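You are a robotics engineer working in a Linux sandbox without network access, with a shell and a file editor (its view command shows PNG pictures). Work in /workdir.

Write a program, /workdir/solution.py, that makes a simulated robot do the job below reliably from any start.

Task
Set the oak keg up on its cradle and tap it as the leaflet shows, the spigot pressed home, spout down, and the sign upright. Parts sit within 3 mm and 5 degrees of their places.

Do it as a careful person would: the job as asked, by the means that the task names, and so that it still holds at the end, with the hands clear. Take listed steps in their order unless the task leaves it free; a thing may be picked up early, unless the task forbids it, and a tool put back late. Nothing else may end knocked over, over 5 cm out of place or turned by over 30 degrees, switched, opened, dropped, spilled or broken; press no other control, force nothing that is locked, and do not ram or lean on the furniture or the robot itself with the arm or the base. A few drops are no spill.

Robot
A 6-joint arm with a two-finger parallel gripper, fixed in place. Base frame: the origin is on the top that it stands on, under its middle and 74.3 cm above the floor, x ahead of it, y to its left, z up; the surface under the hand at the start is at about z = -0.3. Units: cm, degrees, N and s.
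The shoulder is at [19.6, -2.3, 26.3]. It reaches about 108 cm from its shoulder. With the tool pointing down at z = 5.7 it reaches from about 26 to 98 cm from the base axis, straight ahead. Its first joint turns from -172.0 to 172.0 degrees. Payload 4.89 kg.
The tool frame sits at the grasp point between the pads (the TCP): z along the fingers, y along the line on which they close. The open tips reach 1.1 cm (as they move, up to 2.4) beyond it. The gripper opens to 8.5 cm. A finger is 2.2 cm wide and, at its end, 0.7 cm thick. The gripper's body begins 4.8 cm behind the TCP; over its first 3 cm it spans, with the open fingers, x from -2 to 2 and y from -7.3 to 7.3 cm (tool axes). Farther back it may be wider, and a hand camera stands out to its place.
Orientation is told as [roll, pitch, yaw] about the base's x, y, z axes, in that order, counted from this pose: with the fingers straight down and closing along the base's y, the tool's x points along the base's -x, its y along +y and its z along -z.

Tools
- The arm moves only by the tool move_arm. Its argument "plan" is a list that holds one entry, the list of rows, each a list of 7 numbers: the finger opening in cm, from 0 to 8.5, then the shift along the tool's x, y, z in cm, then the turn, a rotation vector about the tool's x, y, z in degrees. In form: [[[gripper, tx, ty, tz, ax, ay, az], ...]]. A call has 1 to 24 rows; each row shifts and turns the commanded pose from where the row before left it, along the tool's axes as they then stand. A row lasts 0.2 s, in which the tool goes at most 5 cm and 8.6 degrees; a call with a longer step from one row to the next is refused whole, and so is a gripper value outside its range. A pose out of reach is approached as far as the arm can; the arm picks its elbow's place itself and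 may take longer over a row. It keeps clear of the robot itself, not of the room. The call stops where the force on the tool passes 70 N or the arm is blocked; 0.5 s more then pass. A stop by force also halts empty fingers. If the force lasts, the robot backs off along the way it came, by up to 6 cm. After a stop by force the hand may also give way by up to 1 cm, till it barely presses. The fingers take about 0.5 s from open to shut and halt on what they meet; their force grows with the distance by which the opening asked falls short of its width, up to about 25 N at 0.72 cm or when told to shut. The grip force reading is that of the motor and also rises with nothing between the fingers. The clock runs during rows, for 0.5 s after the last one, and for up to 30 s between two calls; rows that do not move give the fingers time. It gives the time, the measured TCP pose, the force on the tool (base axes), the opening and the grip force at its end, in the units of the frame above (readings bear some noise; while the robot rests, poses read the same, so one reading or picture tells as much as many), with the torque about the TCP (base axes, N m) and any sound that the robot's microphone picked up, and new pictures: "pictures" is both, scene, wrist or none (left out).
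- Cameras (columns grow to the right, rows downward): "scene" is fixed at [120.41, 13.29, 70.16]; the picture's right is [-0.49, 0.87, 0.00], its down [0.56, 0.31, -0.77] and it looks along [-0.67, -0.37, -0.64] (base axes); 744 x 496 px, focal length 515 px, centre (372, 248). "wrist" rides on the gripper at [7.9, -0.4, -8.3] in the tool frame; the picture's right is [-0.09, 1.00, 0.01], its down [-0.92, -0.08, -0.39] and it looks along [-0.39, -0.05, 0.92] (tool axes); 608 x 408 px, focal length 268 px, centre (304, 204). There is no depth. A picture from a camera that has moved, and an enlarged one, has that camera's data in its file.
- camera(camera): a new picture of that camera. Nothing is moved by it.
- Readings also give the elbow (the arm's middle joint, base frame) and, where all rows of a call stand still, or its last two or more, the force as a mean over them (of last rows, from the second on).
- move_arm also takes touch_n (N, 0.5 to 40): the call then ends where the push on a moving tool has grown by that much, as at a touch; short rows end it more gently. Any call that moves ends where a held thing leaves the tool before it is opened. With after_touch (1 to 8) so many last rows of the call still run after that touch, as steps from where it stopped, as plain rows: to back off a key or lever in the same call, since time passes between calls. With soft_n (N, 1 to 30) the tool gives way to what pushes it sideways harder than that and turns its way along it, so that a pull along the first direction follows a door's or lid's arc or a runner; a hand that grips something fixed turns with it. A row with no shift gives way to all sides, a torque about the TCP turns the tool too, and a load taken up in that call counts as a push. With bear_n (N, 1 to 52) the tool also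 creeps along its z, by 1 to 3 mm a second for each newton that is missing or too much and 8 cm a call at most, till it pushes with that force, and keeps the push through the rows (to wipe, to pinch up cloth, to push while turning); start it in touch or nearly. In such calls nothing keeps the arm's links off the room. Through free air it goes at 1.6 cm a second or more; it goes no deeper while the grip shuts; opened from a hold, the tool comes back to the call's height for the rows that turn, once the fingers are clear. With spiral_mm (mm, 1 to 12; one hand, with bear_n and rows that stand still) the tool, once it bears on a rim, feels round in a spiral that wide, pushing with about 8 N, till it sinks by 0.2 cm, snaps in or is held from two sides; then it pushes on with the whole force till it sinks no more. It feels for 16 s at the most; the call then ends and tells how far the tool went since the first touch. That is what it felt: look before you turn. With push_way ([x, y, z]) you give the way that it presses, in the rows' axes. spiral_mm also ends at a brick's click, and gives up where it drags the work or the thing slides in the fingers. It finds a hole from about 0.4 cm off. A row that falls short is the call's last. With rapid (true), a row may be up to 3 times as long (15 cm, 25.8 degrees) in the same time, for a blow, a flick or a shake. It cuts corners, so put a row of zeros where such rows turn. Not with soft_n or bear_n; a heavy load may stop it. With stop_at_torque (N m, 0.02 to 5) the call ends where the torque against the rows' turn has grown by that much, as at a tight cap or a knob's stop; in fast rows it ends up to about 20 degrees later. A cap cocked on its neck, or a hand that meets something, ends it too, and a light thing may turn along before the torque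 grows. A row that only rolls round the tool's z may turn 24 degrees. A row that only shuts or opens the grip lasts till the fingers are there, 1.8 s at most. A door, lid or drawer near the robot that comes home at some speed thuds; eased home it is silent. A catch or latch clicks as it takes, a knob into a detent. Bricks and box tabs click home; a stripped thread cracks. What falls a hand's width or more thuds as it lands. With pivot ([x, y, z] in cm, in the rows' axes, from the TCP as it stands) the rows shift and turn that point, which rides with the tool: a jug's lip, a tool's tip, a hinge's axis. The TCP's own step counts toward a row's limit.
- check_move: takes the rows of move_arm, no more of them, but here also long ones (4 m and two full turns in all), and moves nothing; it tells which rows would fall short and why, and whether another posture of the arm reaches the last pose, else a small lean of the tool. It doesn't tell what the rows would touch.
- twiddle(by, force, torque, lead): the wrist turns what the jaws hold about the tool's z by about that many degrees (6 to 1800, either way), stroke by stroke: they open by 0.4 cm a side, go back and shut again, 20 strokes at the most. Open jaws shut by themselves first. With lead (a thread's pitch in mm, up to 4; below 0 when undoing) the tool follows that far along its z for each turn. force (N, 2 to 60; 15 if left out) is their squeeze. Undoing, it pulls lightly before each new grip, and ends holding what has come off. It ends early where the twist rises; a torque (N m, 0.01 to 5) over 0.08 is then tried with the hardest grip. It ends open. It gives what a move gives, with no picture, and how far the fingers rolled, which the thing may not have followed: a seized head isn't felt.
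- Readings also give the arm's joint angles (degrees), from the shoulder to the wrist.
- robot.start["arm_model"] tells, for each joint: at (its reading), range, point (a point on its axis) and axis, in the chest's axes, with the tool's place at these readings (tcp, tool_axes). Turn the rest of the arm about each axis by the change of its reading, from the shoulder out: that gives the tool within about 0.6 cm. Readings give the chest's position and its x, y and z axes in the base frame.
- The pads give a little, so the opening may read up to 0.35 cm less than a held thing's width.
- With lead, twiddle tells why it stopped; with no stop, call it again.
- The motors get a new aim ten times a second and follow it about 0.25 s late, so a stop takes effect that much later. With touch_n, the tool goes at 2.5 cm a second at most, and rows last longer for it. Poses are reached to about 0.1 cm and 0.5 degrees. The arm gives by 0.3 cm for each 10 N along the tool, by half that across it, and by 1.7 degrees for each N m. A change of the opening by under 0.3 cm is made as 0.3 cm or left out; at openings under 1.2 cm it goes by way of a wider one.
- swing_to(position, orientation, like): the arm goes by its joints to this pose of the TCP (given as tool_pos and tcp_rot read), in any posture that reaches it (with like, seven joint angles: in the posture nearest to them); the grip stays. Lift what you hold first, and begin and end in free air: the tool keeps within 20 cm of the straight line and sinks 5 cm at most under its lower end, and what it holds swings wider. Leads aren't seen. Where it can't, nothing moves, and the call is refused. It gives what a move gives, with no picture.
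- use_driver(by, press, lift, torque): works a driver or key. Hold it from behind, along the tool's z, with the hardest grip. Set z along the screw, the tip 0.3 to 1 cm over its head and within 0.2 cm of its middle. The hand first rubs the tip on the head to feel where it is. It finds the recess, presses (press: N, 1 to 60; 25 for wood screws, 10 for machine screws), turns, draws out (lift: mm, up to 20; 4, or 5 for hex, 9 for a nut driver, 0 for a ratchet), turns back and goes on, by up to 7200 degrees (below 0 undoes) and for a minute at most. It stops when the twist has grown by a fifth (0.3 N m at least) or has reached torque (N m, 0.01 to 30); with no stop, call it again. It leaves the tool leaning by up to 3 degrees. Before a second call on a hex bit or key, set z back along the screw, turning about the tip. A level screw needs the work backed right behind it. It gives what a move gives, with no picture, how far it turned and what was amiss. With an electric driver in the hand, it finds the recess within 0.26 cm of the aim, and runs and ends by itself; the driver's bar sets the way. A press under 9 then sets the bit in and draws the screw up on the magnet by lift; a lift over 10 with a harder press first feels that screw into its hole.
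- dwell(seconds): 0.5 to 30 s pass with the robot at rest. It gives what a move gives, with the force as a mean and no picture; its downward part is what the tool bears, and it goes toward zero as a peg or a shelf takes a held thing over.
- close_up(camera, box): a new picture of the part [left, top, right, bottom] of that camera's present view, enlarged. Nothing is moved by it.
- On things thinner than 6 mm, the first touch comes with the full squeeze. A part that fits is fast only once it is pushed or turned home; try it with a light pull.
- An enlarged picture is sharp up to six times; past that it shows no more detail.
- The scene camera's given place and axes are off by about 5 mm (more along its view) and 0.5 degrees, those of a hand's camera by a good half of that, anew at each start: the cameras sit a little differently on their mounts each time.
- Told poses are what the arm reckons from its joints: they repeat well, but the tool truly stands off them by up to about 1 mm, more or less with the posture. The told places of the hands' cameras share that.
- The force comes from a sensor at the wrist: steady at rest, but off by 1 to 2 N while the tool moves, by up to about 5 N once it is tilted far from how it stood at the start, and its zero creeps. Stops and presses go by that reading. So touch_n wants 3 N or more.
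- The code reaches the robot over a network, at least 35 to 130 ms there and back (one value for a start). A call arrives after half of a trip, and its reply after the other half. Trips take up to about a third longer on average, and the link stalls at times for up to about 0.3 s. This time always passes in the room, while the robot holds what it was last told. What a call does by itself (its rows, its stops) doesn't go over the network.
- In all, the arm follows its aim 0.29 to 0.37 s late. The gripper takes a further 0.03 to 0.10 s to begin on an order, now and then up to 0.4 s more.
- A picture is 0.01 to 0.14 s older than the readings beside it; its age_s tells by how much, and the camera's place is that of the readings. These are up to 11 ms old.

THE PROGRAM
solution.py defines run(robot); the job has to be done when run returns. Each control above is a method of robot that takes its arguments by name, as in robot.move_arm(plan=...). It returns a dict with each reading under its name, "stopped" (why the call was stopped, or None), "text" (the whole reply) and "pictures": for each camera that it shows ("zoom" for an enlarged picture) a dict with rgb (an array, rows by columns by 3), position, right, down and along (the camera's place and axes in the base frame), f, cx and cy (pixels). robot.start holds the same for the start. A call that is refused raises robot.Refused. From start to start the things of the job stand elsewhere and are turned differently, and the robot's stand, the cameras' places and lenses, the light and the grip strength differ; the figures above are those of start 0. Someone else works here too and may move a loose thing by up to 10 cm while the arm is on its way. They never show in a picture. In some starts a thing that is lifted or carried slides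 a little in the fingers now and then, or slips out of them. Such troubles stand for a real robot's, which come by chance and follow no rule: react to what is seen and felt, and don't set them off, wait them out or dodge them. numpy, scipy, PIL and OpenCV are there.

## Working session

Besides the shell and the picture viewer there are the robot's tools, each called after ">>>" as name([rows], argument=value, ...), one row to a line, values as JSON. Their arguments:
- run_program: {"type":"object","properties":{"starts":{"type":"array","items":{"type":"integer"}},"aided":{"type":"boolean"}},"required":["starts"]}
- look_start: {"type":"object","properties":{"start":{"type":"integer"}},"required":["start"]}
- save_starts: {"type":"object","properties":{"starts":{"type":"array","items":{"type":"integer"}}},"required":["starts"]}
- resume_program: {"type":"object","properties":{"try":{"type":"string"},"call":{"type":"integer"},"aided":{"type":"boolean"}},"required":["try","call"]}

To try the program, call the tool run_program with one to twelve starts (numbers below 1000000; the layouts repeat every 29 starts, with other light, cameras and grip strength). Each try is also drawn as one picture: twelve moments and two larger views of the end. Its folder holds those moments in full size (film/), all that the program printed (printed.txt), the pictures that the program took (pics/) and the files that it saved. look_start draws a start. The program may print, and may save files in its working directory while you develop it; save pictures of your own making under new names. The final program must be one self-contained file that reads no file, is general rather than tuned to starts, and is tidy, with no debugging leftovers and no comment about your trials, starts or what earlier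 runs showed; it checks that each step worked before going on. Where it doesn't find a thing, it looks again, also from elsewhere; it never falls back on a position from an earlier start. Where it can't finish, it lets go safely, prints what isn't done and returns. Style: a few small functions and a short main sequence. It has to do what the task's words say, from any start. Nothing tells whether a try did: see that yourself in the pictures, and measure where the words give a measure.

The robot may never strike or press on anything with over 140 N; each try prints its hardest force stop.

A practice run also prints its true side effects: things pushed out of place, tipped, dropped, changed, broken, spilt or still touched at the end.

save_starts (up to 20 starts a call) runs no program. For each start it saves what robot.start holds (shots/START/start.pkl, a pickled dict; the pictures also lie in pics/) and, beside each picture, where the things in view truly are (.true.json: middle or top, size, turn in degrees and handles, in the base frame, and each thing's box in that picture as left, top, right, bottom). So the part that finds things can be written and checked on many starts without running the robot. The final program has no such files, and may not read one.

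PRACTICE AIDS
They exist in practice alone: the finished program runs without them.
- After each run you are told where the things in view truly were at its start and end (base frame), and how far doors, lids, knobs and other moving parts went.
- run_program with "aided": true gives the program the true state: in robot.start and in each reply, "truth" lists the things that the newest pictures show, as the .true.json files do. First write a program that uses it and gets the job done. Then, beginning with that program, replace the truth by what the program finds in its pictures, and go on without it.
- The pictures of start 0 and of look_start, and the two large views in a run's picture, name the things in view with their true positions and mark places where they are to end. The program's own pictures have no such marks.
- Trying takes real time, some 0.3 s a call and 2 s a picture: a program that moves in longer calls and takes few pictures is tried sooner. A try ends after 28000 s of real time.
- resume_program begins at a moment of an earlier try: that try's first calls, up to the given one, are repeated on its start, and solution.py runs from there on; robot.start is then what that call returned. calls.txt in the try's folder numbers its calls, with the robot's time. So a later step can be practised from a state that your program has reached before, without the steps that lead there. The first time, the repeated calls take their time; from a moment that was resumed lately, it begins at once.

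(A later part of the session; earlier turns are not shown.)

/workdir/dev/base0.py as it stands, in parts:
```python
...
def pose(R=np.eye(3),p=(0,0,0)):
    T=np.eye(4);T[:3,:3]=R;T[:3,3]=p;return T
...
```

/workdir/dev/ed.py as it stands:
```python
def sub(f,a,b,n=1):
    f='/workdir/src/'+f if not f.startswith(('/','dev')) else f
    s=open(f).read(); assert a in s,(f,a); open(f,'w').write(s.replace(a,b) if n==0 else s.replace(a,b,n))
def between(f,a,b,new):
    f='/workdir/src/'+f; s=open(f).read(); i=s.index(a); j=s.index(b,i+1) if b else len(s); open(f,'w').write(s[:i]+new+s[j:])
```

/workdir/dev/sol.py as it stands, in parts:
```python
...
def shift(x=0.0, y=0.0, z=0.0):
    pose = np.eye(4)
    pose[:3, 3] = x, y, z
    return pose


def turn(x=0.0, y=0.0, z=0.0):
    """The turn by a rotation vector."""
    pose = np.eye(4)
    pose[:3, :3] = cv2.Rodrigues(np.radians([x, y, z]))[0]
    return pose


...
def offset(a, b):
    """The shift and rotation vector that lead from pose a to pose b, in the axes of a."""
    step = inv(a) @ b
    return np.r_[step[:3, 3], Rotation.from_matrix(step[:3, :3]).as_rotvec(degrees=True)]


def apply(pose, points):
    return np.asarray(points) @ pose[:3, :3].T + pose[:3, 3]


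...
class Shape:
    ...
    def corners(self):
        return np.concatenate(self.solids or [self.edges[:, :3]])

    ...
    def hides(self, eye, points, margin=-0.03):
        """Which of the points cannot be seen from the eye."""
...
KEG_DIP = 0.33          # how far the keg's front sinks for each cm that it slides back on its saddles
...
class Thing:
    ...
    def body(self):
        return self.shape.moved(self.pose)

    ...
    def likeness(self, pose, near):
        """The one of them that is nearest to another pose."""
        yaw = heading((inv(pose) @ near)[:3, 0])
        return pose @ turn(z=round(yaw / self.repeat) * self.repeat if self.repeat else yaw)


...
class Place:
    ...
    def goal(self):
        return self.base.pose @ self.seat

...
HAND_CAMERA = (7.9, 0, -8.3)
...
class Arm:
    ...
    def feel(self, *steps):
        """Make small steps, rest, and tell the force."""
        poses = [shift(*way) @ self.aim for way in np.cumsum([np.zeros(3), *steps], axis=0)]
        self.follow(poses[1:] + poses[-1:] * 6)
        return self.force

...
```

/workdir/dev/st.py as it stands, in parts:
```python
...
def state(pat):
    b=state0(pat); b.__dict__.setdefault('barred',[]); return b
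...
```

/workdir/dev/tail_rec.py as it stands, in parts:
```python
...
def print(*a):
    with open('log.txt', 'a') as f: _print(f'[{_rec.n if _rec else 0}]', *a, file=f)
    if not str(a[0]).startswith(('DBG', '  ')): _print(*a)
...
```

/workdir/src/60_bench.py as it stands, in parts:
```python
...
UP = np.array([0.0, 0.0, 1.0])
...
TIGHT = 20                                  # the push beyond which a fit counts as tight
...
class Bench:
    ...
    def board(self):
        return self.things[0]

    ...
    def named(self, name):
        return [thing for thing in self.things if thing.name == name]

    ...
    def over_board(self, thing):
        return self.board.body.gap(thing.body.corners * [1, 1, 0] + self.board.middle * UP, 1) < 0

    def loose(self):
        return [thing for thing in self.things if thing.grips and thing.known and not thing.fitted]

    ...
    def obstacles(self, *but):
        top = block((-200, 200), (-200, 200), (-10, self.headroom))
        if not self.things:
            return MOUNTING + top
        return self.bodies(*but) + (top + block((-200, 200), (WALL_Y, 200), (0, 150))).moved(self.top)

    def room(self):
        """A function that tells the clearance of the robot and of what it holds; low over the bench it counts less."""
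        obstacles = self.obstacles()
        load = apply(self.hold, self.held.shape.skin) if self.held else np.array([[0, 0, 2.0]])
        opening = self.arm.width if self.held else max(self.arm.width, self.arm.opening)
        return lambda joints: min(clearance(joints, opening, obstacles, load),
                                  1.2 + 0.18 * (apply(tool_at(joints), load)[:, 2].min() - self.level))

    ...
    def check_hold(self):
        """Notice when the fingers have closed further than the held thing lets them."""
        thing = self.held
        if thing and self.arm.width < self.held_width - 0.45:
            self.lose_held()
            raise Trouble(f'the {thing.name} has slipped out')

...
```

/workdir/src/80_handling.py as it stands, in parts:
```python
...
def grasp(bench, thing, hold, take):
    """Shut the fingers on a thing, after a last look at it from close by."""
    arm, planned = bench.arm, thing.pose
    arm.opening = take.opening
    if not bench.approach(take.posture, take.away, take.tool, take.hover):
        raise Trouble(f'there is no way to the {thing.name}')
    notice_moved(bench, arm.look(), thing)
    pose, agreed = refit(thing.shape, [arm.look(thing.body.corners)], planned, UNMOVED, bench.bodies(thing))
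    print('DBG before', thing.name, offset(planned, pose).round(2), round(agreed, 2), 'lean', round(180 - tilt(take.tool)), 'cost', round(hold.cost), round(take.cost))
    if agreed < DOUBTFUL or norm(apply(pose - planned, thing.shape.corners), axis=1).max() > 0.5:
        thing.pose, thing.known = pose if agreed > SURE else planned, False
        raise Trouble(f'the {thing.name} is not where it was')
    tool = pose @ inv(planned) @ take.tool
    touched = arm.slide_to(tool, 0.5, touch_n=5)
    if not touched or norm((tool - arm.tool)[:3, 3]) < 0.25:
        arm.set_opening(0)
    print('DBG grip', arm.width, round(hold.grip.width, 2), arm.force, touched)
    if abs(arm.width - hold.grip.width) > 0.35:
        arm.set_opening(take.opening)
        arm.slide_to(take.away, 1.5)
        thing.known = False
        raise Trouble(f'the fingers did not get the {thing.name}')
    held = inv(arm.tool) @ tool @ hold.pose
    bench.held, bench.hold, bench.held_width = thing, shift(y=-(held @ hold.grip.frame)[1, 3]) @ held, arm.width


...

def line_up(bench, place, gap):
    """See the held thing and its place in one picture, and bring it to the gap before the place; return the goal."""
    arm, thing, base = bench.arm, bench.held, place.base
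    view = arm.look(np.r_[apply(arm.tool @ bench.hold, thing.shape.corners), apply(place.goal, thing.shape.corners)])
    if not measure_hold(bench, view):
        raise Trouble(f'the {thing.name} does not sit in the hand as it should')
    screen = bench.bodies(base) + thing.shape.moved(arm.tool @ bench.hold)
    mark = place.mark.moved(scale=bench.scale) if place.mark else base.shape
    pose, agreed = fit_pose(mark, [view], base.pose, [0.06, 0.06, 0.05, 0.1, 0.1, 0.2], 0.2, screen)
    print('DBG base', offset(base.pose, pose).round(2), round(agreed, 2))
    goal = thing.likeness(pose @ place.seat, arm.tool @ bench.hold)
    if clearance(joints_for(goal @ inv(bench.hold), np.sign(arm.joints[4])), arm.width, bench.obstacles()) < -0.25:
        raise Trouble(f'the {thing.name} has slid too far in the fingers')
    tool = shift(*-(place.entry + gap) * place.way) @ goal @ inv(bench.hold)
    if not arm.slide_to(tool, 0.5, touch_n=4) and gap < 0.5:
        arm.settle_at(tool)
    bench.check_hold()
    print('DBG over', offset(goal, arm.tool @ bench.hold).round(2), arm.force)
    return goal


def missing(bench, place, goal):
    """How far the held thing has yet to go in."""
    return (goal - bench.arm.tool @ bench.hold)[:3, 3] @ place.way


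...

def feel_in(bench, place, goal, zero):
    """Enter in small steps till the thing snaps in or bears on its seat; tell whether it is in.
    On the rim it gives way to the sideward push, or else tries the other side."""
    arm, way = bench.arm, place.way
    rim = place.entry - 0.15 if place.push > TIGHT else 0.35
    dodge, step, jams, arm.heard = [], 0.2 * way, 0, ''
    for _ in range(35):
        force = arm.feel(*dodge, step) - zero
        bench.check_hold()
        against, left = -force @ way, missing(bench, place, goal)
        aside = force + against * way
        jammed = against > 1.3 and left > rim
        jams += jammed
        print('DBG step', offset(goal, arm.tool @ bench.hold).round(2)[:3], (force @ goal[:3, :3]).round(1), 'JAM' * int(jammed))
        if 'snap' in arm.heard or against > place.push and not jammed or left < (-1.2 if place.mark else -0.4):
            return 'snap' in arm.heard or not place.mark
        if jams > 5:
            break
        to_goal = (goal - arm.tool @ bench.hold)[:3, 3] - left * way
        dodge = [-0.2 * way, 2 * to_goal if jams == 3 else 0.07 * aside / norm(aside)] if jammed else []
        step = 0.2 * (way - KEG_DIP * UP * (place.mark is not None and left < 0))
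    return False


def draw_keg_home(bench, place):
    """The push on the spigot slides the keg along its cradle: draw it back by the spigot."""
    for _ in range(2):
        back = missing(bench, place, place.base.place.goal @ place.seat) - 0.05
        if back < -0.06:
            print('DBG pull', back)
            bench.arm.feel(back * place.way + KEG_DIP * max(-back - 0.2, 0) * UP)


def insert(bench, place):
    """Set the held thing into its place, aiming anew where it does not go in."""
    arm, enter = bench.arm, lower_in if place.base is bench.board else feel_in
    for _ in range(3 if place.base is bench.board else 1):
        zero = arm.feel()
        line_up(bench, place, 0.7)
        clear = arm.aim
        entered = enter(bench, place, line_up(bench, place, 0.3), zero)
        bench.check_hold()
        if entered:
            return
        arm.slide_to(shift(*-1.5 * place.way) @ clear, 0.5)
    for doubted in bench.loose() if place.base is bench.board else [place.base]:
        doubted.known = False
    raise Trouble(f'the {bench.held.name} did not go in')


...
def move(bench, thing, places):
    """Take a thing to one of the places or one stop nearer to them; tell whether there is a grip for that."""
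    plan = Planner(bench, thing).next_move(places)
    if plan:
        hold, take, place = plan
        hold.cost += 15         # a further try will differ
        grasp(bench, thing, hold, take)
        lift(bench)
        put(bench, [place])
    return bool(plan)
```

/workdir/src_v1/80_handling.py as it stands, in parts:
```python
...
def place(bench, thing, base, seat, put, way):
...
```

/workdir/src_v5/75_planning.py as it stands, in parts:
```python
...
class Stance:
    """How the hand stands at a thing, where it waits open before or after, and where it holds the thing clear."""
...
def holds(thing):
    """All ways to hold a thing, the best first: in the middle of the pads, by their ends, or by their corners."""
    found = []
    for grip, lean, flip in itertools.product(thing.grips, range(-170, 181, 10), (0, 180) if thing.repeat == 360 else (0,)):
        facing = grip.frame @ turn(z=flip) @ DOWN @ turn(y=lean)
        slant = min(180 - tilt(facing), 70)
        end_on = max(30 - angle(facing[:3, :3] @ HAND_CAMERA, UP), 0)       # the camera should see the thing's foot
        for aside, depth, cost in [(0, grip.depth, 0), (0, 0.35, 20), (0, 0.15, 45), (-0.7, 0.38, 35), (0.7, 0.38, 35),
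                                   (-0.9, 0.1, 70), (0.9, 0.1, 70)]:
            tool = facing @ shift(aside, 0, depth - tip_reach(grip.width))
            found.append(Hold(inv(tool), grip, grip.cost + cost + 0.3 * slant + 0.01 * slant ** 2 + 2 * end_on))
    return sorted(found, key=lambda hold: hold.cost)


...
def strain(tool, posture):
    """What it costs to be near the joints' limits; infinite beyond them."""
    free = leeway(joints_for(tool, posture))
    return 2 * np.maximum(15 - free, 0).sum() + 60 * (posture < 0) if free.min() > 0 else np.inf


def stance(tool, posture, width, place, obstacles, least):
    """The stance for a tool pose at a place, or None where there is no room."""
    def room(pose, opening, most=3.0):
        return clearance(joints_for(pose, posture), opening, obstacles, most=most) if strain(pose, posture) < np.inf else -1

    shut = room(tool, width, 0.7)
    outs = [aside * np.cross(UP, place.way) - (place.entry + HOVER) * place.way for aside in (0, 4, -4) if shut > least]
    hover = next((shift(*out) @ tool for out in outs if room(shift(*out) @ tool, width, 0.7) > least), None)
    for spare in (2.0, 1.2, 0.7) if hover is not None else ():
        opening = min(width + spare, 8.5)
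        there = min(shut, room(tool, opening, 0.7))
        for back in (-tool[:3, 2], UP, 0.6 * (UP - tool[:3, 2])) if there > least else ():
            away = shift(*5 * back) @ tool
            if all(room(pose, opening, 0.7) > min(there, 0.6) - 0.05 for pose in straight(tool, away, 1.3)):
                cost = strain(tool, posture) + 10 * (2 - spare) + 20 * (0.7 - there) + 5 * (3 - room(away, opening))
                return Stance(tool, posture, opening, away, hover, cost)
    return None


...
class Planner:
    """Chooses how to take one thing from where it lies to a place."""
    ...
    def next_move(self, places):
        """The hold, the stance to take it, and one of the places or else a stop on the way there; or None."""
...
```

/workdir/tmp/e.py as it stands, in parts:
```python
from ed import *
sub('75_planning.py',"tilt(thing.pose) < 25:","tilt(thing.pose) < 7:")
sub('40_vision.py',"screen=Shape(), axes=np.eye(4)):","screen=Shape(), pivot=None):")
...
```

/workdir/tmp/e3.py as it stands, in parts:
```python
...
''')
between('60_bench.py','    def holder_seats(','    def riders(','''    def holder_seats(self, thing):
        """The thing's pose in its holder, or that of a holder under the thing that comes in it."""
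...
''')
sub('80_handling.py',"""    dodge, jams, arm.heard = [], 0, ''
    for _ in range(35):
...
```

```bash
cd /workdir && rm -rf src_v6 && cp -r src src_v6 && cat > dev/t2.py <<'E'
from ed import *
sub('75_planning.py',"""                cost = strain(tool, posture) + 10 * (2 - spare) + 20 * (0.7 - there) + 5 * (3 - room(away, opening))
                return Stance(tool, posture, opening, away, hover, cost)""",
"""                cost = strain(tool, posture) + 10 * (2 - spare) + 20 * (0.7 - there) + 5 * (3 - room(away, opening))
                blind = obstacles.hides(apply(hover, HAND_CAMERA), place.goal[None, :3, 3] - (place.entry + 0.2) * place.way)[0]
                return Stance(tool, posture, opening, away, hover, cost + 20 * blind)""")
sub('75_planning.py',"""(-0.9, 0.1, 70), (0.9, 0.1, 70)]""","""(0, 0, 70), (-0.9, 0.1, 70), (0.9, 0.1, 70)]""")
sub('80_handling.py','''def line_up(bench, place, gap):
    """See the held thing and its place in one picture, and bring it to the gap before the place; return the goal."""''',
'''def line_up(bench, place, goal, gap):
    """See the held thing and its place in one picture, and bring it to the gap before that; return the goal, corrected."""''')
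sub('80_handling.py',"goal = thing.likeness(pose @ place.seat, arm.tool @ bench.hold)","goal = thing.likeness(pose @ place.seat if agreed > 0.3 else goal, arm.tool @ bench.hold)")
sub('80_handling.py',"""        line_up(bench, place, 0.7)
        clear = arm.aim
        entered = enter(bench, place, line_up(bench, place, 0.3), zero)""","""        goal = line_up(bench, place, place.goal, 0.7)
        clear = arm.aim
        entered = enter(bench, place, line_up(bench, place, goal, 0.3), zero)""")
between('80_handling.py','def feel_in','def draw_keg_home','''def feel_in(bench, place, goal, zero):
    """Enter in small steps till the thing snaps in or bears on its seat; tell whether it is in.
    On a chamfer it gives way to the sideward push; on the rim it tries spots further and further round the goal."""
    arm, way = bench.arm, place.way
    rim, friction = (place.entry - 0.2, 7) if place.push > TIGHT else (0.35, 1.3)
    dodge, step, jams, arm.heard = [], 0.2 * way, 0, ''
    for _ in range(45):
        force = arm.feel(*dodge, step) - zero
        bench.check_hold()
        against, left = -force @ way, missing(bench, place, goal)
        jammed = against > friction and left > rim
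        jams += jammed
        print('DBG step', offset(goal, arm.tool @ bench.hold).round(2)[:3], (force @ goal[:3, :3]).round(1), 'JAM' * int(jammed))
        if 'snap' in arm.heard or against > place.push and not jammed or left < (-1.2 if place.mark else -0.4):
            return 'snap' in arm.heard or not place.mark
        if jams > 10:
            break
        spot = 0.08 * jams ** 0.5 * (turn(*137.5 * jams * way) @ goal)[:3, 0]
        aside = 0.07 * (force + against * way) / norm(force + against * way)
        if left > place.entry - 0.12 or jams > 2 and jams % 2:
            aside = (goal - arm.tool @ bench.hold)[:3, 3] - left * way + spot
        dodge = [-max(0.2, 0.05 * against) * way, aside] if jammed else []
        step = 0.2 * (way - KEG_DIP * UP * (place.mark is not None and left < 0))
    return False


''')
sub('80_handling.py','''    plan = Planner(bench, thing).next_move(places)
''','''    thing.pose = bench.afloat(thing, thing.pose)
    plan = Planner(bench, thing).next_move(places)
''')
sub('80_handling.py',"    tool = pose @ inv(planned) @ take.tool","    tool = bench.afloat(thing, pose) @ inv(planned) @ take.tool")
sub('60_bench.py','''    def loose(self):''','''    def afloat(self, thing, pose):
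        """The pose, raised where the pictures make the thing seem sunk into the bench."""
        return shift(z=max(self.level - apply(pose, thing.shape.corners)[:, 2].min(), 0)) @ pose

    def loose(self):''')
E
./P dev/t2.py && sed -i 's/afloat/unsunk/g' src/*.py && ./build.sh && cat > dev/t3.py <<'E'
from st import *
b=state('037_start19/state_601*'); s=b.named('sign')[0]
print(s.body.corners[:,2]-b.level, b.over_board(s))
for p in (s.pose,b.unsunk(s,s.pose)):
    s.pose=p
    r=Planner(b,s).next_move([s.place]); print(r and (r[0].cost,r[1].cost,r[2] is s.place))
E
./P dev/t3.py
```

```text
[-0.15  0.41 -0.18  0.38 -0.18  0.38 -0.21  0.35] False
None
(180.0, np.float64(11.944802393806038), False)
```

```bash
cd /workdir && cat > dev/t2.py <<'E'
from ed import *
between('60_bench.py','    def unsunk','    def loose','''    def unsunk(self, thing, pose):
        """The pose, raised where the pictures make the thing seem sunk into the bench or the board."""
        floors = np.array([self.level, self.board.pose[2, 3]] if self.over_board(thing) else [self.level])
        depths = floors - apply(pose, thing.shape.corners)[:, 2].min()
        return shift(z=depths[depths < 0.5].max(initial=0)) @ pose

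''')
E
./P dev/t2.py && ./build.sh && ./P dev/t3.py && cat dev/cfg.json && cat dev/plan_all.py | head -20
```

```text
[-0.15  0.41 -0.18  0.38 -0.18  0.38 -0.21  0.35] False
None
(180.0, np.float64(11.944802393806038), False)
{"most":1700}
import sol, util, sys, time
from sol import *
NM={'cradle rail':'rail','cradle saddle':'saddle','small oak keg':'keg','spigot handle':'handle','wooden bung':'bung','vent peg':'peg','copper drip dish':'dish','chalk sign':'sign','wooden spigot':'spigot'}
def from_truth(s):
    T=util.truth(s); S=[t for t in T if 'wooden spigot' in t['name']][0]; R=[t for t in T if 'rail' in t['name']][0]; sc=R['size'][0]/17.02; z=R['foot_top_z'][0]
    b=Bench.__new__(Bench); b.scale=sc; b.held=None; b.headroom=0; b.barred=[]
    sp=shift(*S['centre'][:2],z+4*sc)@turn(z=S['yaw'])@shift(y=-2.25*sc)
    rack=sp@shift(5.5*sc,0,-4*sc); B=rack@shift(-22,-11.1,1.6*sc)
    b.things=[Thing('board',sc,B),Thing('rack',sc,rack),Thing('stand',sc,B@shift(38.6,9.05,-1.6*sc)),Thing('chock',sc,B@shift(-25,-1,-1.6*sc)),Thing('spigot',sc,sp),Thing('keg',sc,B@shift(-25,-1,5.05*sc))]
    for t in T:
        n=NM.get(t['name'])
        if 'leaf' in t['name']: b.things.append(Thing('leaflet',t['size'][0]/41.8,shift(*t['centre'][:2],z)@turn(z=t['yaw'])@shift(y=-t['size'][1]/2)))
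        elif n not in('keg','spigot'): b.things.append(Thing(n,sc,shift(*t['centre'][:2],t['foot_top_z'][0])@turn(z=t['yaw'])))
    return b
if __name__=='__main__':
  for s in map(int,sys.argv[1:]):
    b=from_truth(s); out=[]
    for name,base,seat,entry,*how in STEPS:
        place=Place(b.named(base)[0],scaled(seat,b.scale),entry*b.scale,*how)
        L=[o for o in b.named(name) if not o.fitted]
```

>>> run_program(starts=[0,1,2,3,6,19], aided=true)

```text
start 0: the program ran to its end; ended at 1976 s after 1261 calls; force stops 0; side effects: none; picture: runs/038_start0/film.png
truly, at the start (base frame, cm): cradle rail middle [23.4, -49.8, 1.6], turned 59.0 degrees; cradle saddle middle [18.6, -18.8, 2.3], turned -62.0 degrees; cradle rail middle [34.0, -26.3, 1.6], turned -143.0 degrees; cradle saddle middle [7.3, -24.0, 2.3], turned -20.0 degrees; small oak keg middle [79.3, -26.1, 7.2], turned -178.0 degrees; spigot handle middle [57.8, -40.7, 1.6], turned -175.0 degrees; wooden bung middle [47.2, -20.4, 2.4], turned 95.0 degrees; vent peg middle [78.7, -8.1, 1.3], turned -97.0 degrees; copper drip dish middle [92.8, -23.4, 0.8], turned 66.0 degrees; chalk sign middle [16.3, -39.0, 2.7], turned -178.0 degrees; wooden spigot middle [38.1, -42.1, 2.6], turned -178.0 degrees
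truly, at the end (base frame, cm): cradle rail middle [58.5, -28.0, 2.3], turned 92.0 degrees; cradle saddle middle [54.6, -32.4, 4.1], turned -178.0 degrees; cradle rail middle [50.2, -28.3, 2.3], turned -88.0 degrees; cradle saddle middle [54.2, -24.0, 4.1], turned -178.0 degrees; small oak keg middle [54.4, -28.2, 10.9], turned -178.0 degrees; spigot handle middle [53.9, -17.8, 8.8], turned -178.0 degrees; wooden bung middle [54.4, -28.2, 17.9], turned 19.0 degrees; vent peg middle [54.4, -28.2, 19.2], turned 105.0 degrees; copper drip dish middle [54.0, -17.6, 1.6], turned 18.0 degrees; chalk sign middle [47.5, -16.6, 3.0], turned -177.0 degrees; wooden spigot middle [54.0, -19.9, 6.6], turned -178.0 degrees
the saddle has slipped out
there is no way to the saddle
the dish has slipped out
the fingers did not get the dish
the fingers did not get the dish
the dish has slipped out
the handle has slipped out
the handle has slipped out
the handle is not where it was
the handle is not where it was
the handle is not where it was
the handle is not where it was
the peg has slipped out
The keg is set up and tapped.
real 1790 s, robot 1413 s, cpu 324

start 1: the program ran to its end; ended at 887 s after 616 calls; force stops 0; side effects: none; picture: runs/038_start1/film.png
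truly, at the start (base frame, cm): cradle rail middle [32.8, -59.1, 1.1], turned -2.0 degrees; cradle saddle middle [27.9, -82.6, 1.9], turned -115.0 degrees; cradle rail middle [34.7, -67.5, 1.1], turned 4.0 degrees; cradle saddle middle [34.4, -92.0, 1.9], turned 79.0 degrees; small oak keg middle [34.0, -18.2, 7.1], turned -87.0 degrees; spigot handle middle [49.7, -37.9, 1.2], turned -83.0 degrees; wooden bung middle [49.8, 2.4, 0.4], turned -115.0 degrees; vent peg middle [22.0, -61.5, 0.8], turned 169.0 degrees; copper drip dish middle [40.4, -6.2, 0.3], turned 33.0 degrees; chalk sign middle [47.1, -81.2, 2.3], turned -87.0 degrees; wooden spigot middle [50.3, -59.1, 2.3], turned -87.0 degrees; keg leaflet middle [65.9, -33.1, 11.5], turned -79.0 degrees
truly, at the end (base frame, cm): cradle rail middle [36.5, -47.6, 1.9], turned 3.0 degrees; cradle saddle middle [40.8, -43.0, 3.8], turned 93.0 degrees; cradle rail middle [36.1, -38.7, 1.9], turned 3.0 degrees; cradle saddle middle [31.8, -43.5, 3.8], turned 93.0 degrees; small oak keg middle [36.3, -43.2, 11.1], turned -87.0 degrees; spigot handle middle [25.1, -43.8, 8.9], turned 92.0 degrees; wooden bung middle [36.2, -43.3, 18.5], turned -117.0 degrees; vent peg middle [36.2, -43.3, 19.9], turned 84.0 degrees; copper drip dish middle [25.2, -43.7, 1.1], turned -173.0 degrees; chalk sign middle [24.0, -50.5, 2.7], turned -87.0 degrees; wooden spigot middle [27.4, -43.7, 6.6], turned -87.0 degrees
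The keg is set up and tapped.
real 844 s, robot 713 s, cpu 85

start 2: the program ran to its end; ended at 878 s after 611 calls; force stops 0; side effects: none; picture: runs/038_start2/film.png
truly, at the start (base frame, cm): cradle rail middle [55.0, -42.7, 1.0], turned -128.0 degrees; cradle saddle middle [72.7, -32.3, 1.7], turned 9.0 degrees; cradle rail middle [93.8, -21.7, 1.0], turned 74.0 degrees; cradle saddle middle [90.9, -44.2, 1.7], turned 155.0 degrees; small oak keg middle [41.0, 2.9, 6.8], turned -46.0 degrees; spigot handle middle [83.0, -31.1, 1.0], turned -2.0 degrees; wooden bung middle [42.1, -12.2, 0.3], turned -32.0 degrees; vent peg middle [57.6, -31.7, 0.7], turned 10.0 degrees; copper drip dish middle [37.0, 20.7, 0.2], turned 115.0 degrees; chalk sign middle [92.4, -35.7, 2.1], turned -46.0 degrees; wooden spigot middle [80.2, -17.1, 2.1], turned -46.0 degrees; keg leaflet middle [78.6, 8.2, 11.4], turned -47.0 degrees
truly, at the end (base frame, cm): cradle rail middle [62.1, -17.5, 1.7], turned -136.0 degrees; cradle saddle middle [55.9, -17.5, 3.6], turned -46.0 degrees; cradle rail middle [56.0, -11.3, 1.7], turned 44.0 degrees; cradle saddle middle [62.3, -11.4, 3.6], turned 134.0 degrees; small oak keg middle [59.1, -14.4, 10.7], turned -46.0 degrees; spigot handle middle [51.3, -22.0, 8.5], turned 134.0 degrees; wooden bung middle [59.1, -14.5, 18.0], turned 85.0 degrees; vent peg middle [59.2, -14.5, 19.3], turned 50.0 degrees; copper drip dish middle [51.2, -21.9, 1.0], turned -41.0 degrees; chalk sign middle [54.7, -27.7, 2.5], turned 134.0 degrees; wooden spigot middle [52.8, -20.5, 6.3], turned -46.0 degrees
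The keg is set up and tapped.
real 805 s, robot 683 s, cpu 89

start 3: the program ran to its end; ended at 936 s after 650 calls; force stops 0; side effects: none; picture: runs/038_start3/film.png
truly, at the start (base frame, cm): cradle rail middle [7.5, 54.0, 1.6], turned -96.0 degrees; cradle saddle middle [13.2, 20.4, 2.3], turned 71.0 degrees; cradle rail middle [50.9, 12.6, 1.6], turned 124.0 degrees; cradle saddle middle [23.5, -3.0, 2.3], turned 136.0 degrees; small oak keg middle [21.7, 71.4, 7.3], turned -83.0 degrees; spigot handle middle [26.3, 11.6, 1.6], turned 61.0 degrees; wooden bung middle [37.3, 96.2, 0.9], turned -30.0 degrees; vent peg middle [31.5, 34.3, 1.3], turned 126.0 degrees; copper drip dish middle [5.0, 66.3, 0.8], turned 128.0 degrees; chalk sign middle [39.0, 9.5, 2.7], turned -83.0 degrees; wooden spigot middle [40.6, 31.4, 2.7], turned -83.0 degrees; keg leaflet middle [55.8, 43.6, 12.6], turned -74.0 degrees
truly, at the end (base frame, cm): cradle rail middle [25.9, 42.5, 2.3], turned -174.0 degrees; cradle saddle middle [21.2, 46.2, 4.1], turned 97.0 degrees; cradle rail middle [25.0, 50.8, 2.3], turned -174.0 degrees; cradle saddle middle [29.7, 47.2, 4.1], turned -83.0 degrees; small oak keg middle [25.5, 46.7, 10.9], turned -84.0 degrees; spigot handle middle [15.0, 45.6, 8.9], turned -83.0 degrees; wooden bung middle [25.5, 46.7, 18.0], turned -32.0 degrees; vent peg middle [25.5, 46.8, 19.3], turned -117.0 degrees; copper drip dish middle [15.2, 45.5, 1.6], turned -99.0 degrees; chalk sign middle [14.3, 39.0, 3.0], turned -83.0 degrees; wooden spigot middle [17.1, 45.7, 6.7], turned -84.0 degrees
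The keg is set up and tapped.
real 854 s, robot 729 s, cpu 88

start 6: the program ran to its end; ended at 1371 s after 925 calls; force stops 0; side effects: none; picture: runs/038_start6/film.png
truly, at the start (base frame, cm): cradle rail middle [28.8, -29.6, 1.5], turned 176.0 degrees; cradle saddle middle [31.0, -35.0, 2.2], turned 5.0 degrees; cradle rail middle [25.7, -42.9, 1.5], turned 21.0 degrees; cradle saddle middle [31.2, -60.7, 2.2], turned -72.0 degrees; small oak keg middle [33.3, 9.9, 7.2], turned -89.0 degrees; spigot handle middle [44.3, -53.5, 2.0], turned -83.0 degrees; wooden bung middle [41.9, 30.7, 0.8], turned -157.0 degrees; vent peg middle [49.8, -44.6, 1.2], turned 150.0 degrees; copper drip dish middle [25.0, 29.1, 0.7], turned -110.0 degrees; chalk sign middle [37.7, -21.1, 3.7], turned -175.0 degrees; wooden spigot middle [48.2, -31.7, 2.6], turned -89.0 degrees; keg leaflet middle [63.6, -11.8, 12.0], turned -95.0 degrees
truly, at the end (base frame, cm): cradle rail middle [34.7, -10.8, 2.2], turned -179.0 degrees; cradle saddle middle [30.5, -15.2, 4.1], turned 91.0 degrees; cradle rail middle [34.9, -19.4, 2.2], turned -179.0 degrees; cradle saddle middle [39.1, -15.1, 4.1], turned 91.0 degrees; small oak keg middle [34.7, -15.1, 11.0], turned -90.0 degrees; spigot handle middle [23.9, -15.2, 9.0], turned -88.0 degrees; wooden bung middle [34.8, -15.1, 18.3], turned -152.0 degrees; vent peg middle [34.9, -15.1, 19.6], turned -175.0 degrees; copper drip dish middle [23.9, -15.1, 1.5], turned -82.0 degrees; chalk sign middle [22.6, -21.7, 2.9], turned 91.0 degrees; wooden spigot middle [26.1, -15.2, 6.7], turned -90.0 degrees; keg leaflet middle [63.6, -11.8, 12.0], turned -95.0 degrees
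the handle has slid too far in the fingers
the handle has slid too far in the fingers
the handle has slid too far in the fingers
The keg is set up and tapped.
real 1240 s, robot 1032 s, cpu 168

start 19: the program ran to its end; ended at 1271 s after 881 calls; force stops 0; side effects: none; picture: runs/038_start19/film.png
truly, at the start (base frame, cm): cradle rail middle [28.6, -33.4, 1.8], turned -100.0 degrees; cradle saddle middle [6.2, -56.3, 2.5], turned 16.0 degrees; cradle rail middle [25.1, -26.9, 1.8], turned -111.0 degrees; cradle saddle middle [22.2, -59.3, 2.5], turned -79.0 degrees; small oak keg middle [73.0, -35.4, 7.5], turned 176.0 degrees; spigot handle middle [9.7, -32.9, 1.9], turned -148.0 degrees; wooden bung middle [73.4, -50.4, 1.2], turned -108.0 degrees; vent peg middle [34.4, -18.4, 1.5], turned 39.0 degrees; copper drip dish middle [84.0, -25.3, 1.1], turned 100.0 degrees; chalk sign middle [8.9, -41.1, 2.9], turned 176.0 degrees; wooden spigot middle [30.2, -46.7, 2.9], turned 176.0 degrees
truly, at the end (base frame, cm): cradle rail middle [43.8, -34.3, 2.5], turned -94.0 degrees; cradle saddle middle [48.3, -30.4, 4.3], turned -4.0 degrees; cradle rail middle [52.2, -34.9, 2.5], turned -94.0 degrees; cradle saddle middle [47.7, -38.9, 4.3], turned 176.0 degrees; small oak keg middle [48.0, -34.5, 11.2], turned 175.0 degrees; spigot handle middle [48.9, -24.0, 9.2], turned 176.0 degrees; wooden bung middle [48.1, -34.6, 18.3], turned -137.0 degrees; vent peg middle [48.1, -34.6, 19.6], turned 111.0 degrees; copper drip dish middle [48.7, -24.2, 1.8], turned -14.0 degrees; chalk sign middle [42.5, -22.2, 3.3], turned -4.0 degrees; wooden spigot middle [48.7, -26.1, 7.0], turned 175.0 degrees
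the handle has slipped out
there is no way to put the handle there
the bung has slipped out
The keg is set up and tapped.
real 1155 s, robot 975 s, cpu 141
```

```bash
cd /workdir && ./S 038; W=110 ./L 038_start6 | awk '/==== handle/,/==== bung/' | grep -v "step\|register" | head -60
```

```text
## 038_start0
keg.83 o.70 rac.92 rai.89 rai.86 sad.9 sad.84 sta.79 spi.93 sig.9 dis.93 o.80 bun.9 peg.92 han.92 sad.81 dis.86 o.80 dis.85 o.73 dis.71 t.85 o.77 han.79 han.3 t.45 han.33 t.69 han.36 t.43 han.06 t.37 han.45 t.45 han t.43 han t.34 han.52 t.37 han.39 t.39 han.35 t.47 han.34 t.45 han.38 t.6 han t.83 peg.92 | hold min 0.74
165:rail 195:rail spiral 231:rail 263:saddle 300:saddle 
  313 STOP stopped in row 7: the held thing left the tool; the commanded pos <thud> 
  313 the saddle has slipped out 343:saddle 375:saddle 
  375 there is no way to the saddle 375:saddle 409:dish 
  421 STOP stopped in row 6: the held thing left the tool; the commanded pos <thud> 
  421 the dish has slipped out 452:dish 
  461 the fingers did not get the dish 470:dish 
  480 the fingers did not get the dish 514:dish 
  524 STOP stopped in row 5: the held thing left the tool; the commanded pos 
  524 the dish has slipped out 559:dish 593:keg 626:spigot <snap> pull -0.20 pull -0.09 671:handle 
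  688 STOP stopped in row 7: the held thing left the tool; the commanded pos <thud> 
  688 the handle has slipped out 716:handle 752:handle 
  764 STOP stopped in row 5: the held thing left the tool; the commanded pos 
  764 the handle has slipped out 814:handle 
  820 the handle is not where it was 829:handle 
  835 the handle is not where it was 894:handle 
  900 the handle is not where it was 962:handle 
  968 the handle is not where it was 999:handle J 1050:bung 1101:peg 
  1116 STOP stopped in row 7: the held thing left the tool; the commanded pos 
  1116 the peg has slipped out 1146:peg 1200:sign spiral 
  1261 The keg is set up and tapped. 
  1261 real 1790 s, robot 1413 s, cpu 324
## 038_start1
keg.84 o.70 rac.86 rai.89 rai.87 sad.88 sad.92 sta.85 spi.95 sig.92 dis.94 o.80 bun.94 peg.92 han.94 | hold min 0.75
159:rail spiral 192:rail 223:saddle 259:saddle 292:dish 326:keg 357:spigot <snap> pull -0.17 pull -0.13 405:handle 455:bung 503:peg 558:sign 
  616 The keg is set up and tapped. 
  616 real 844 s, robot 713 s, cpu 85
## 038_start19
keg.86 o.70 rac.93 rai.89 rai.87 sad.93 sad.93 sta.86 spi.95 sig.91 dis.94 o.80 bun.84 peg.93 han.94 han.86 bun.82 | hold min 0.67
162:rail 193:rail spiral 226:saddle 259:saddle 293:dish 325:keg 357:spigot J J J J J <snap> pull -0.55 pull -0.09 411:handle 
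  426 STOP stopped in row 12: the held thing left the tool; the commanded po <thud> 
  426 the handle has slipped out 454:handle 488:handle 
  502 there is no way to put the handle there 522:handle 588:keg[0.29 0.33 0.93] 621:handle[0.07 0.33 5.79] J J J J J J J J J J 679:bung 
  691 STOP stopped in row 11: the held thing left the tool; the commanded po 
  691 the bung has slipped out 719:bung 768:peg 821:sign final saddle [-0.17 0.21 0.08] True 
  881 The keg is set up and tapped. 
  881 real 1155 s, robot 975 s, cpu 141
## 038_start2
keg.86 o.22 rac.86 rai.9 rai.88 sad.93 sad.94 sta.8 spi.96 sig.91 dis.95 o.79 bun.93 peg.91 han.92 | hold min 0.67
161:rail 193:rail spiral 226:saddle 259:saddle 290:dish 323:keg 354:spigot <snap> pull -0.35 pull -0.15 401:handle 449:bung 498:peg 552:sign 
  611 The keg is set up and tapped. 
  611 real 805 s, robot 683 s, cpu 89
## 038_start3
keg.83 o.22 rac.91 rai.88 rai.9 sad.91 sad.91 sta.81 spi.94 sig.91 dis.94 o.80 bun.95 peg.91 han.92 | hold min 0.67
172:rail spiral 206:rail spiral 238:saddle spiral 281:saddle 313:dish 349:keg 382:spigot J <snap> pull -0.45 pull -0.16 432:handle 483:bung 534:peg 590:sign 
  650 The keg is set up and tapped. 
  650 real 854 s, robot 729 s, cpu 88
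## 038_start6
keg.85 o.0 rac.9 rai.87 rai.89 sad.92 sad.89 sta.87 spi.94 sig.89 dis.92 o.80 bun.93 peg.93 han.35 t.85 han.89 | hold min 0.58
166:rail 195:rail 227:rail spiral 262:saddle 296:saddle 327:dish spiral 364:keg 397:spigot <snap> pull -0.48 pull -0.07 452:handle 
  487 the handle has slid too far in the fingers 534:handle 570:handle 
  593 the handle has slid too far in the fingers 612:handle 
  631 the handle has slid too far in the fingers 650:handle J J J J J J J 728:keg[0.34 0.34 0.66] 764:bung 814:peg 867:sign 
  925 The keg is set up and tapped. 
  925 real 1240 s, robot 1032 s, cpu 168
[452] ==== handle [-7.05 43.77 6.]
[456] neighbour peg 0.73
[457] before handle [-0.03 0. 0.01 -0.04 -0. 0.15] 0.79 lean 10 cost 24 0
[459] grip 3.26 3.25 [0.26 -0.85 0.48] None
[462] stuck [-0.94 0.55 -12.6]
[465] stuck [-0.64 0.69 -9.83]
[468] stuck [-0.32 0.09 -12.26]
[471] stuck [-0.67 0.41 -12.78]
[477] hold [-0.05 0.07 -0.75 0.62 0.41 -1.81] 0.19 0.78 0.8
[484] hold [0.02 0.05 -0.02 1.1 -0.08 0.02] 0.65 0.59 0.66
[484] base [-0.08 -0.01 0.09 -0.01 -0.01 -0.02] 0.81
[485] over [0.03 0.04 2.37 0.22 0.21 -0.12] [0.1 -0.6 -0.1]
[487] hold [-0.02 -0.24 -0.42 -8.69 1.37 0.4] 0.65 0.72 0.82
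[487] base [-0.08 -0.01 0.07 -0.01 -0.01 -0.02] 0.76
[487] the handle has slid too far in the fingers
[493] hold [-0. 0.2 0.46 8.42 -0.28 0.08] 0.66 0.59 0.67
[493] base [0. 0. 0. 0. 0. 0.] 0.0
[494] over [0.05 0.04 0.73 -0.01 -0.06 -0.04] [0.3 -0.2 -0.7]
[496] hold [-0. 0.17 0.39 8.27 -0.27 0.09] 0.69 0.6 0.68
[496] base [0. 0. 0. 0. 0. 0.] 0.0
[497] over [0.06 0.02 0.31 -0.01 -0.06 -0.04] [-0.1 0. -0.6]
[498] down [0.1 0.04 -0.46 -0.01 -0.06 -0.04] [0.1 -0.6 -0.3]
[506] seen handle [-0.06 0.14 -0. -0. 0.06 0.] 0.01
[506] inspected handle [0.1 0.04 -0.46 -0.01 -0.06 -0.04]
[512] seen handle [-0.17 0.14 0.01 -0.23 -0.41 -0.55] 0.01
[534] found handle [4] 0.89 [21.41 -41.97 0.31] 96.6
[534] ==== handle [-8.53 28.01 98.68]
[540] before handle [-0. 0.01 -0.07 -0.06 0.04 0.02] 0.91 lean 67 cost 73 15
[542] grip 3.26 3.25 [0.8 0.04 0.89] None
[548] hold [0.02 0.21 -0.07 1.16 -0.5 -1.15] 0.86 0.81 0.89
[555] hold [-0.05 0. 0.02 1.31 0.27 -0.09] 0.85 0.8 0.89
[555] base [0. 0. 0. 0. 0. 0.] 0.0
[556] over [-0.07 -0.08 0.71 0.15 0.06 -0.21] [-0.3 -1.4 -0.6]
[558] hold [0.02 -0.01 0.01 -0.23 -0.14 -0.07] 0.89 0.82 0.9
[558] base [0. 0. 0. 0. 0. 0.] 0.0
[560] over [-0.02 -0.06 0.3 -0.08 -0.07 0.22] [-0.6 -1.6 -0.9]
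[561] down [-0.05 -0.02 -0.02 -0.08 -0.07 0.22] [-0.2 -0.8 -0.2]
[570] seen handle [0.03 -0.19 -0.03 0.45 -0.22 1.68] 0.84
[570] inspected handle [-0.02 -0.22 -0.05 0.37 -0.29 1.9]
[570] ==== handle [-7.42 27.98 1.86]
[575] before handle [-0.04 0. -0.01 0.03 0.06 -0.33] 0.81 lean 10 cost 39 0
[577] grip 3.26 3.25 [0.11 -0.33 0.11] None
[583] hold [-0.03 0. -0.02 0.41 0.18 0.06] 0.79 0.66 0.74
[590] hold [0.03 -0.03 -0.02 0.01 -0.08 0.11] 0.69 0.58 0.66
[590] base [-0.06 -0.01 0.07 -0.01 -0. -0.04] 0.84
[591] over [-0.04 0.02 2.43 -0. 0.13 0.07] [0.1 -0.8 -0.4]
[593] hold [0.02 -0.26 -0.34 -9.42 -0.1 -0.24] 0.66 0.67 0.76
[593] base [-0.06 0.01 0.08 -0.01 -0. -0.02] 0.77
[593] the handle has slid too far in the fingers
[599] hold [-0.03 0.16 0.43 9.18 0.25 0.07] 0.67 0.67 0.8
[599] base [0. 0. 0. 0. 0. 0.] 0.0
[600] over [0.03 0.02 0.72 -0.02 -0.09 0.07] [0.1 -0.7 -0.2]
[602] hold [-0.02 0.01 -0.01 -0. -0.41 -0.17] 0.81 0.73 0.84
[602] base [0. 0. 0. 0. 0. 0.] 0.0
[603] over [-0.01 0.03 0.35 -0.22 -0.01 -0.09] [-0.1 -1.1 -0.3]
[604] down [-0.03 -0. 0. -0.22 -0.01 -0.09] [-0.3 -0.7 0.4]
[612] seen handle [0.07 0.02 -0.06 0.43 -0.16 0.28] 0.88
[612] inspected handle [0.03 0.02 -0.06 0.21 -0.17 0.19]
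[612] ==== handle [-7.43 27.96 0.2]
[617] before handle [-0.03 -0. 0. -0.09 0.11 0.06] 0.84 lean 10 cost 44 0
```

```bash
cd /workdir && W=110 ./L 038_start6 | sed -n '/^\[650\] ====/,/^\[764\]/p' | grep -v "register" | head -70; cat dev/pics.py
```

```text
[650] ==== handle [-7.42 28.01 0.2]
[655] before handle [-0.05 -0.01 -0.01 0.07 0.15 0.04] 0.82 lean 0 cost 20 0
[657] grip 3.26 3.25 [0.09 -0.5 0.15] None
[663] hold [0.01 0.02 -0.02 0.89 -0.14 0.08] 0.84 0.72 0.84
[673] hold [0.01 0.01 -0. -0.12 0.03 -0.17] 0.82 0.72 0.82
[673] base [-0.07 -0.01 0.08 -0.02 0. -0.01] 0.85
[674] over [0.05 -0.08 2.43 -0.24 0.13 -0.1] [0.5 -0.5 0.1]
[676] hold [0.01 -0.29 -0.15 -9.28 -0.12 -0.02] 0.78 0.68 0.77
[676] base [-0.06 0.01 0.1 -0.01 -0.01 -0.] 0.83
[677] over [0.05 -0.03 2.04 -0.02 0.03 -0.07] [0.6 -0.1 0.1]
[678] step [0.06 -0.01 1.84] [-1.1 0.4 0.3] 
[679] step [0.05 -0.03 1.62] [-0.9 0.4 0.3] 
[680] step [0.05 0.01 1.49] [-0.6 0.1 2.3] JAM
[681] step [0.01 0. 1.49] [-1.1 -0. 0.6] 
[682] step [0.04 -0.02 1.37] [-1. -0.4 3.3] JAM
[683] step [-0.08 -0.07 1.26] [-0.2 -0.2 0.9] 
[684] step [-0.1 -0.02 1.08] [-0.4 -1.6 1.5] JAM
[685] step [0.11 -0.14 1.07] [-2.2 1.1 1.3] 
[686] step [0.11 -0.12 0.88] [-1.1 0.8 0.7] 
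[687] step [0.1 -0.12 0.71] [-1.2 1.2 0.6] 
[688] step [0.12 -0.1 0.51] [-1.1 0.2 2.4] JAM
[689] step [0.03 -0.14 0.48] [-0.9 0.1 2.8] JAM
[690] step [0.13 0.1 0.48] [-2.2 -0.1 1.5] JAM
[691] step [0.03 0.08 0.46] [0. 0.4 1.9] JAM
[692] step [-0.07 0.2 0.45] [-0.5 -1.9 1.] 
[693] step [-0.11 0.2 0.33] [-0.5 -0.2 2.8] 
[710] also keg [0.06 0.33 -0. 0.61 -0.14 -0.83] 0.8
[710] also spigot [-0.04 -0.06 0.02 -0.95 8.52 -0.48] 0.41
[710] seen handle [0.05 0.07 -0.29 0.17 -0.73 0.62] 0.85
[710] inspected handle [-0.12 0.28 0.14 0.04 -0.71 0.55]
[720] neck 0.87 0.81
[720] seen keg [0.02 0.36 -0.04 0.42 -0.07 -0.76] 0.87
[728] seen spigot [-0.15 0.34 0.04 0.06 0.33 -0.94] 0.77
[728] ==== keg [0.34 0.34 0.66]
[733] before keg [0.05 -0.02 0.01 -0.04 0.12 -0.09] 0.86 lean 0 cost 15 0
[735] grip 3.81 3.82 [0.25 -0.3 0.23] None
[738] hold [-0.01 -0.01 0.02 0.07 0.05 -0.32] 0.8 0.86 0.88
[744] hold [-0.05 0.03 -0.04 0. 0.21 0.06] 0.74 0.86 0.87
[744] base [0.01 0.01 -0.01 0.01 -0. -0.12] 0.5
[745] over [0.01 -0.05 2.18 0.12 0.1 0.06] [0.4 0. -5.6]
[747] hold [0.02 -0.01 0.01 -0.03 -0.13 -0.05] 0.85 0.87 0.88
[747] base [0.01 0.01 -0.02 0.01 -0. -0.12] 0.49
[749] over [0.02 -0.04 1.77 0.09 -0.02 0.01] [0.3 0. -4.9]
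[750] down [-0. -0.04 0.04 0.09 0.08 0.01] [0.6 -0.2 -4.9]
# pics.py run base n1 n2 ... : tile the pictures of these calls
import sys,glob; from replay import *; import util
run=sorted(glob.glob(f'/workdir/runs/{sys.argv[1]}*'))[-1].split('/')[-1]; st,calls=load(run); base=int(sys.argv[2]); ims=[]
for n in sys.argv[3:]:
    n=int(n)
    while not calls[n-base-1][2]['pictures']: n-=1
    im=list(decode(calls[n-base-1][2])['pictures'].values())[0]['rgb'].copy(); cv2.putText(im,str(n),(5,20),0,.7,(255,255,0),2); ims.append(cv2.resize(im,(486,326),interpolation=cv2.INTER_AREA))
util.tile(ims,3,'/workdir/tmp/a.png')
```

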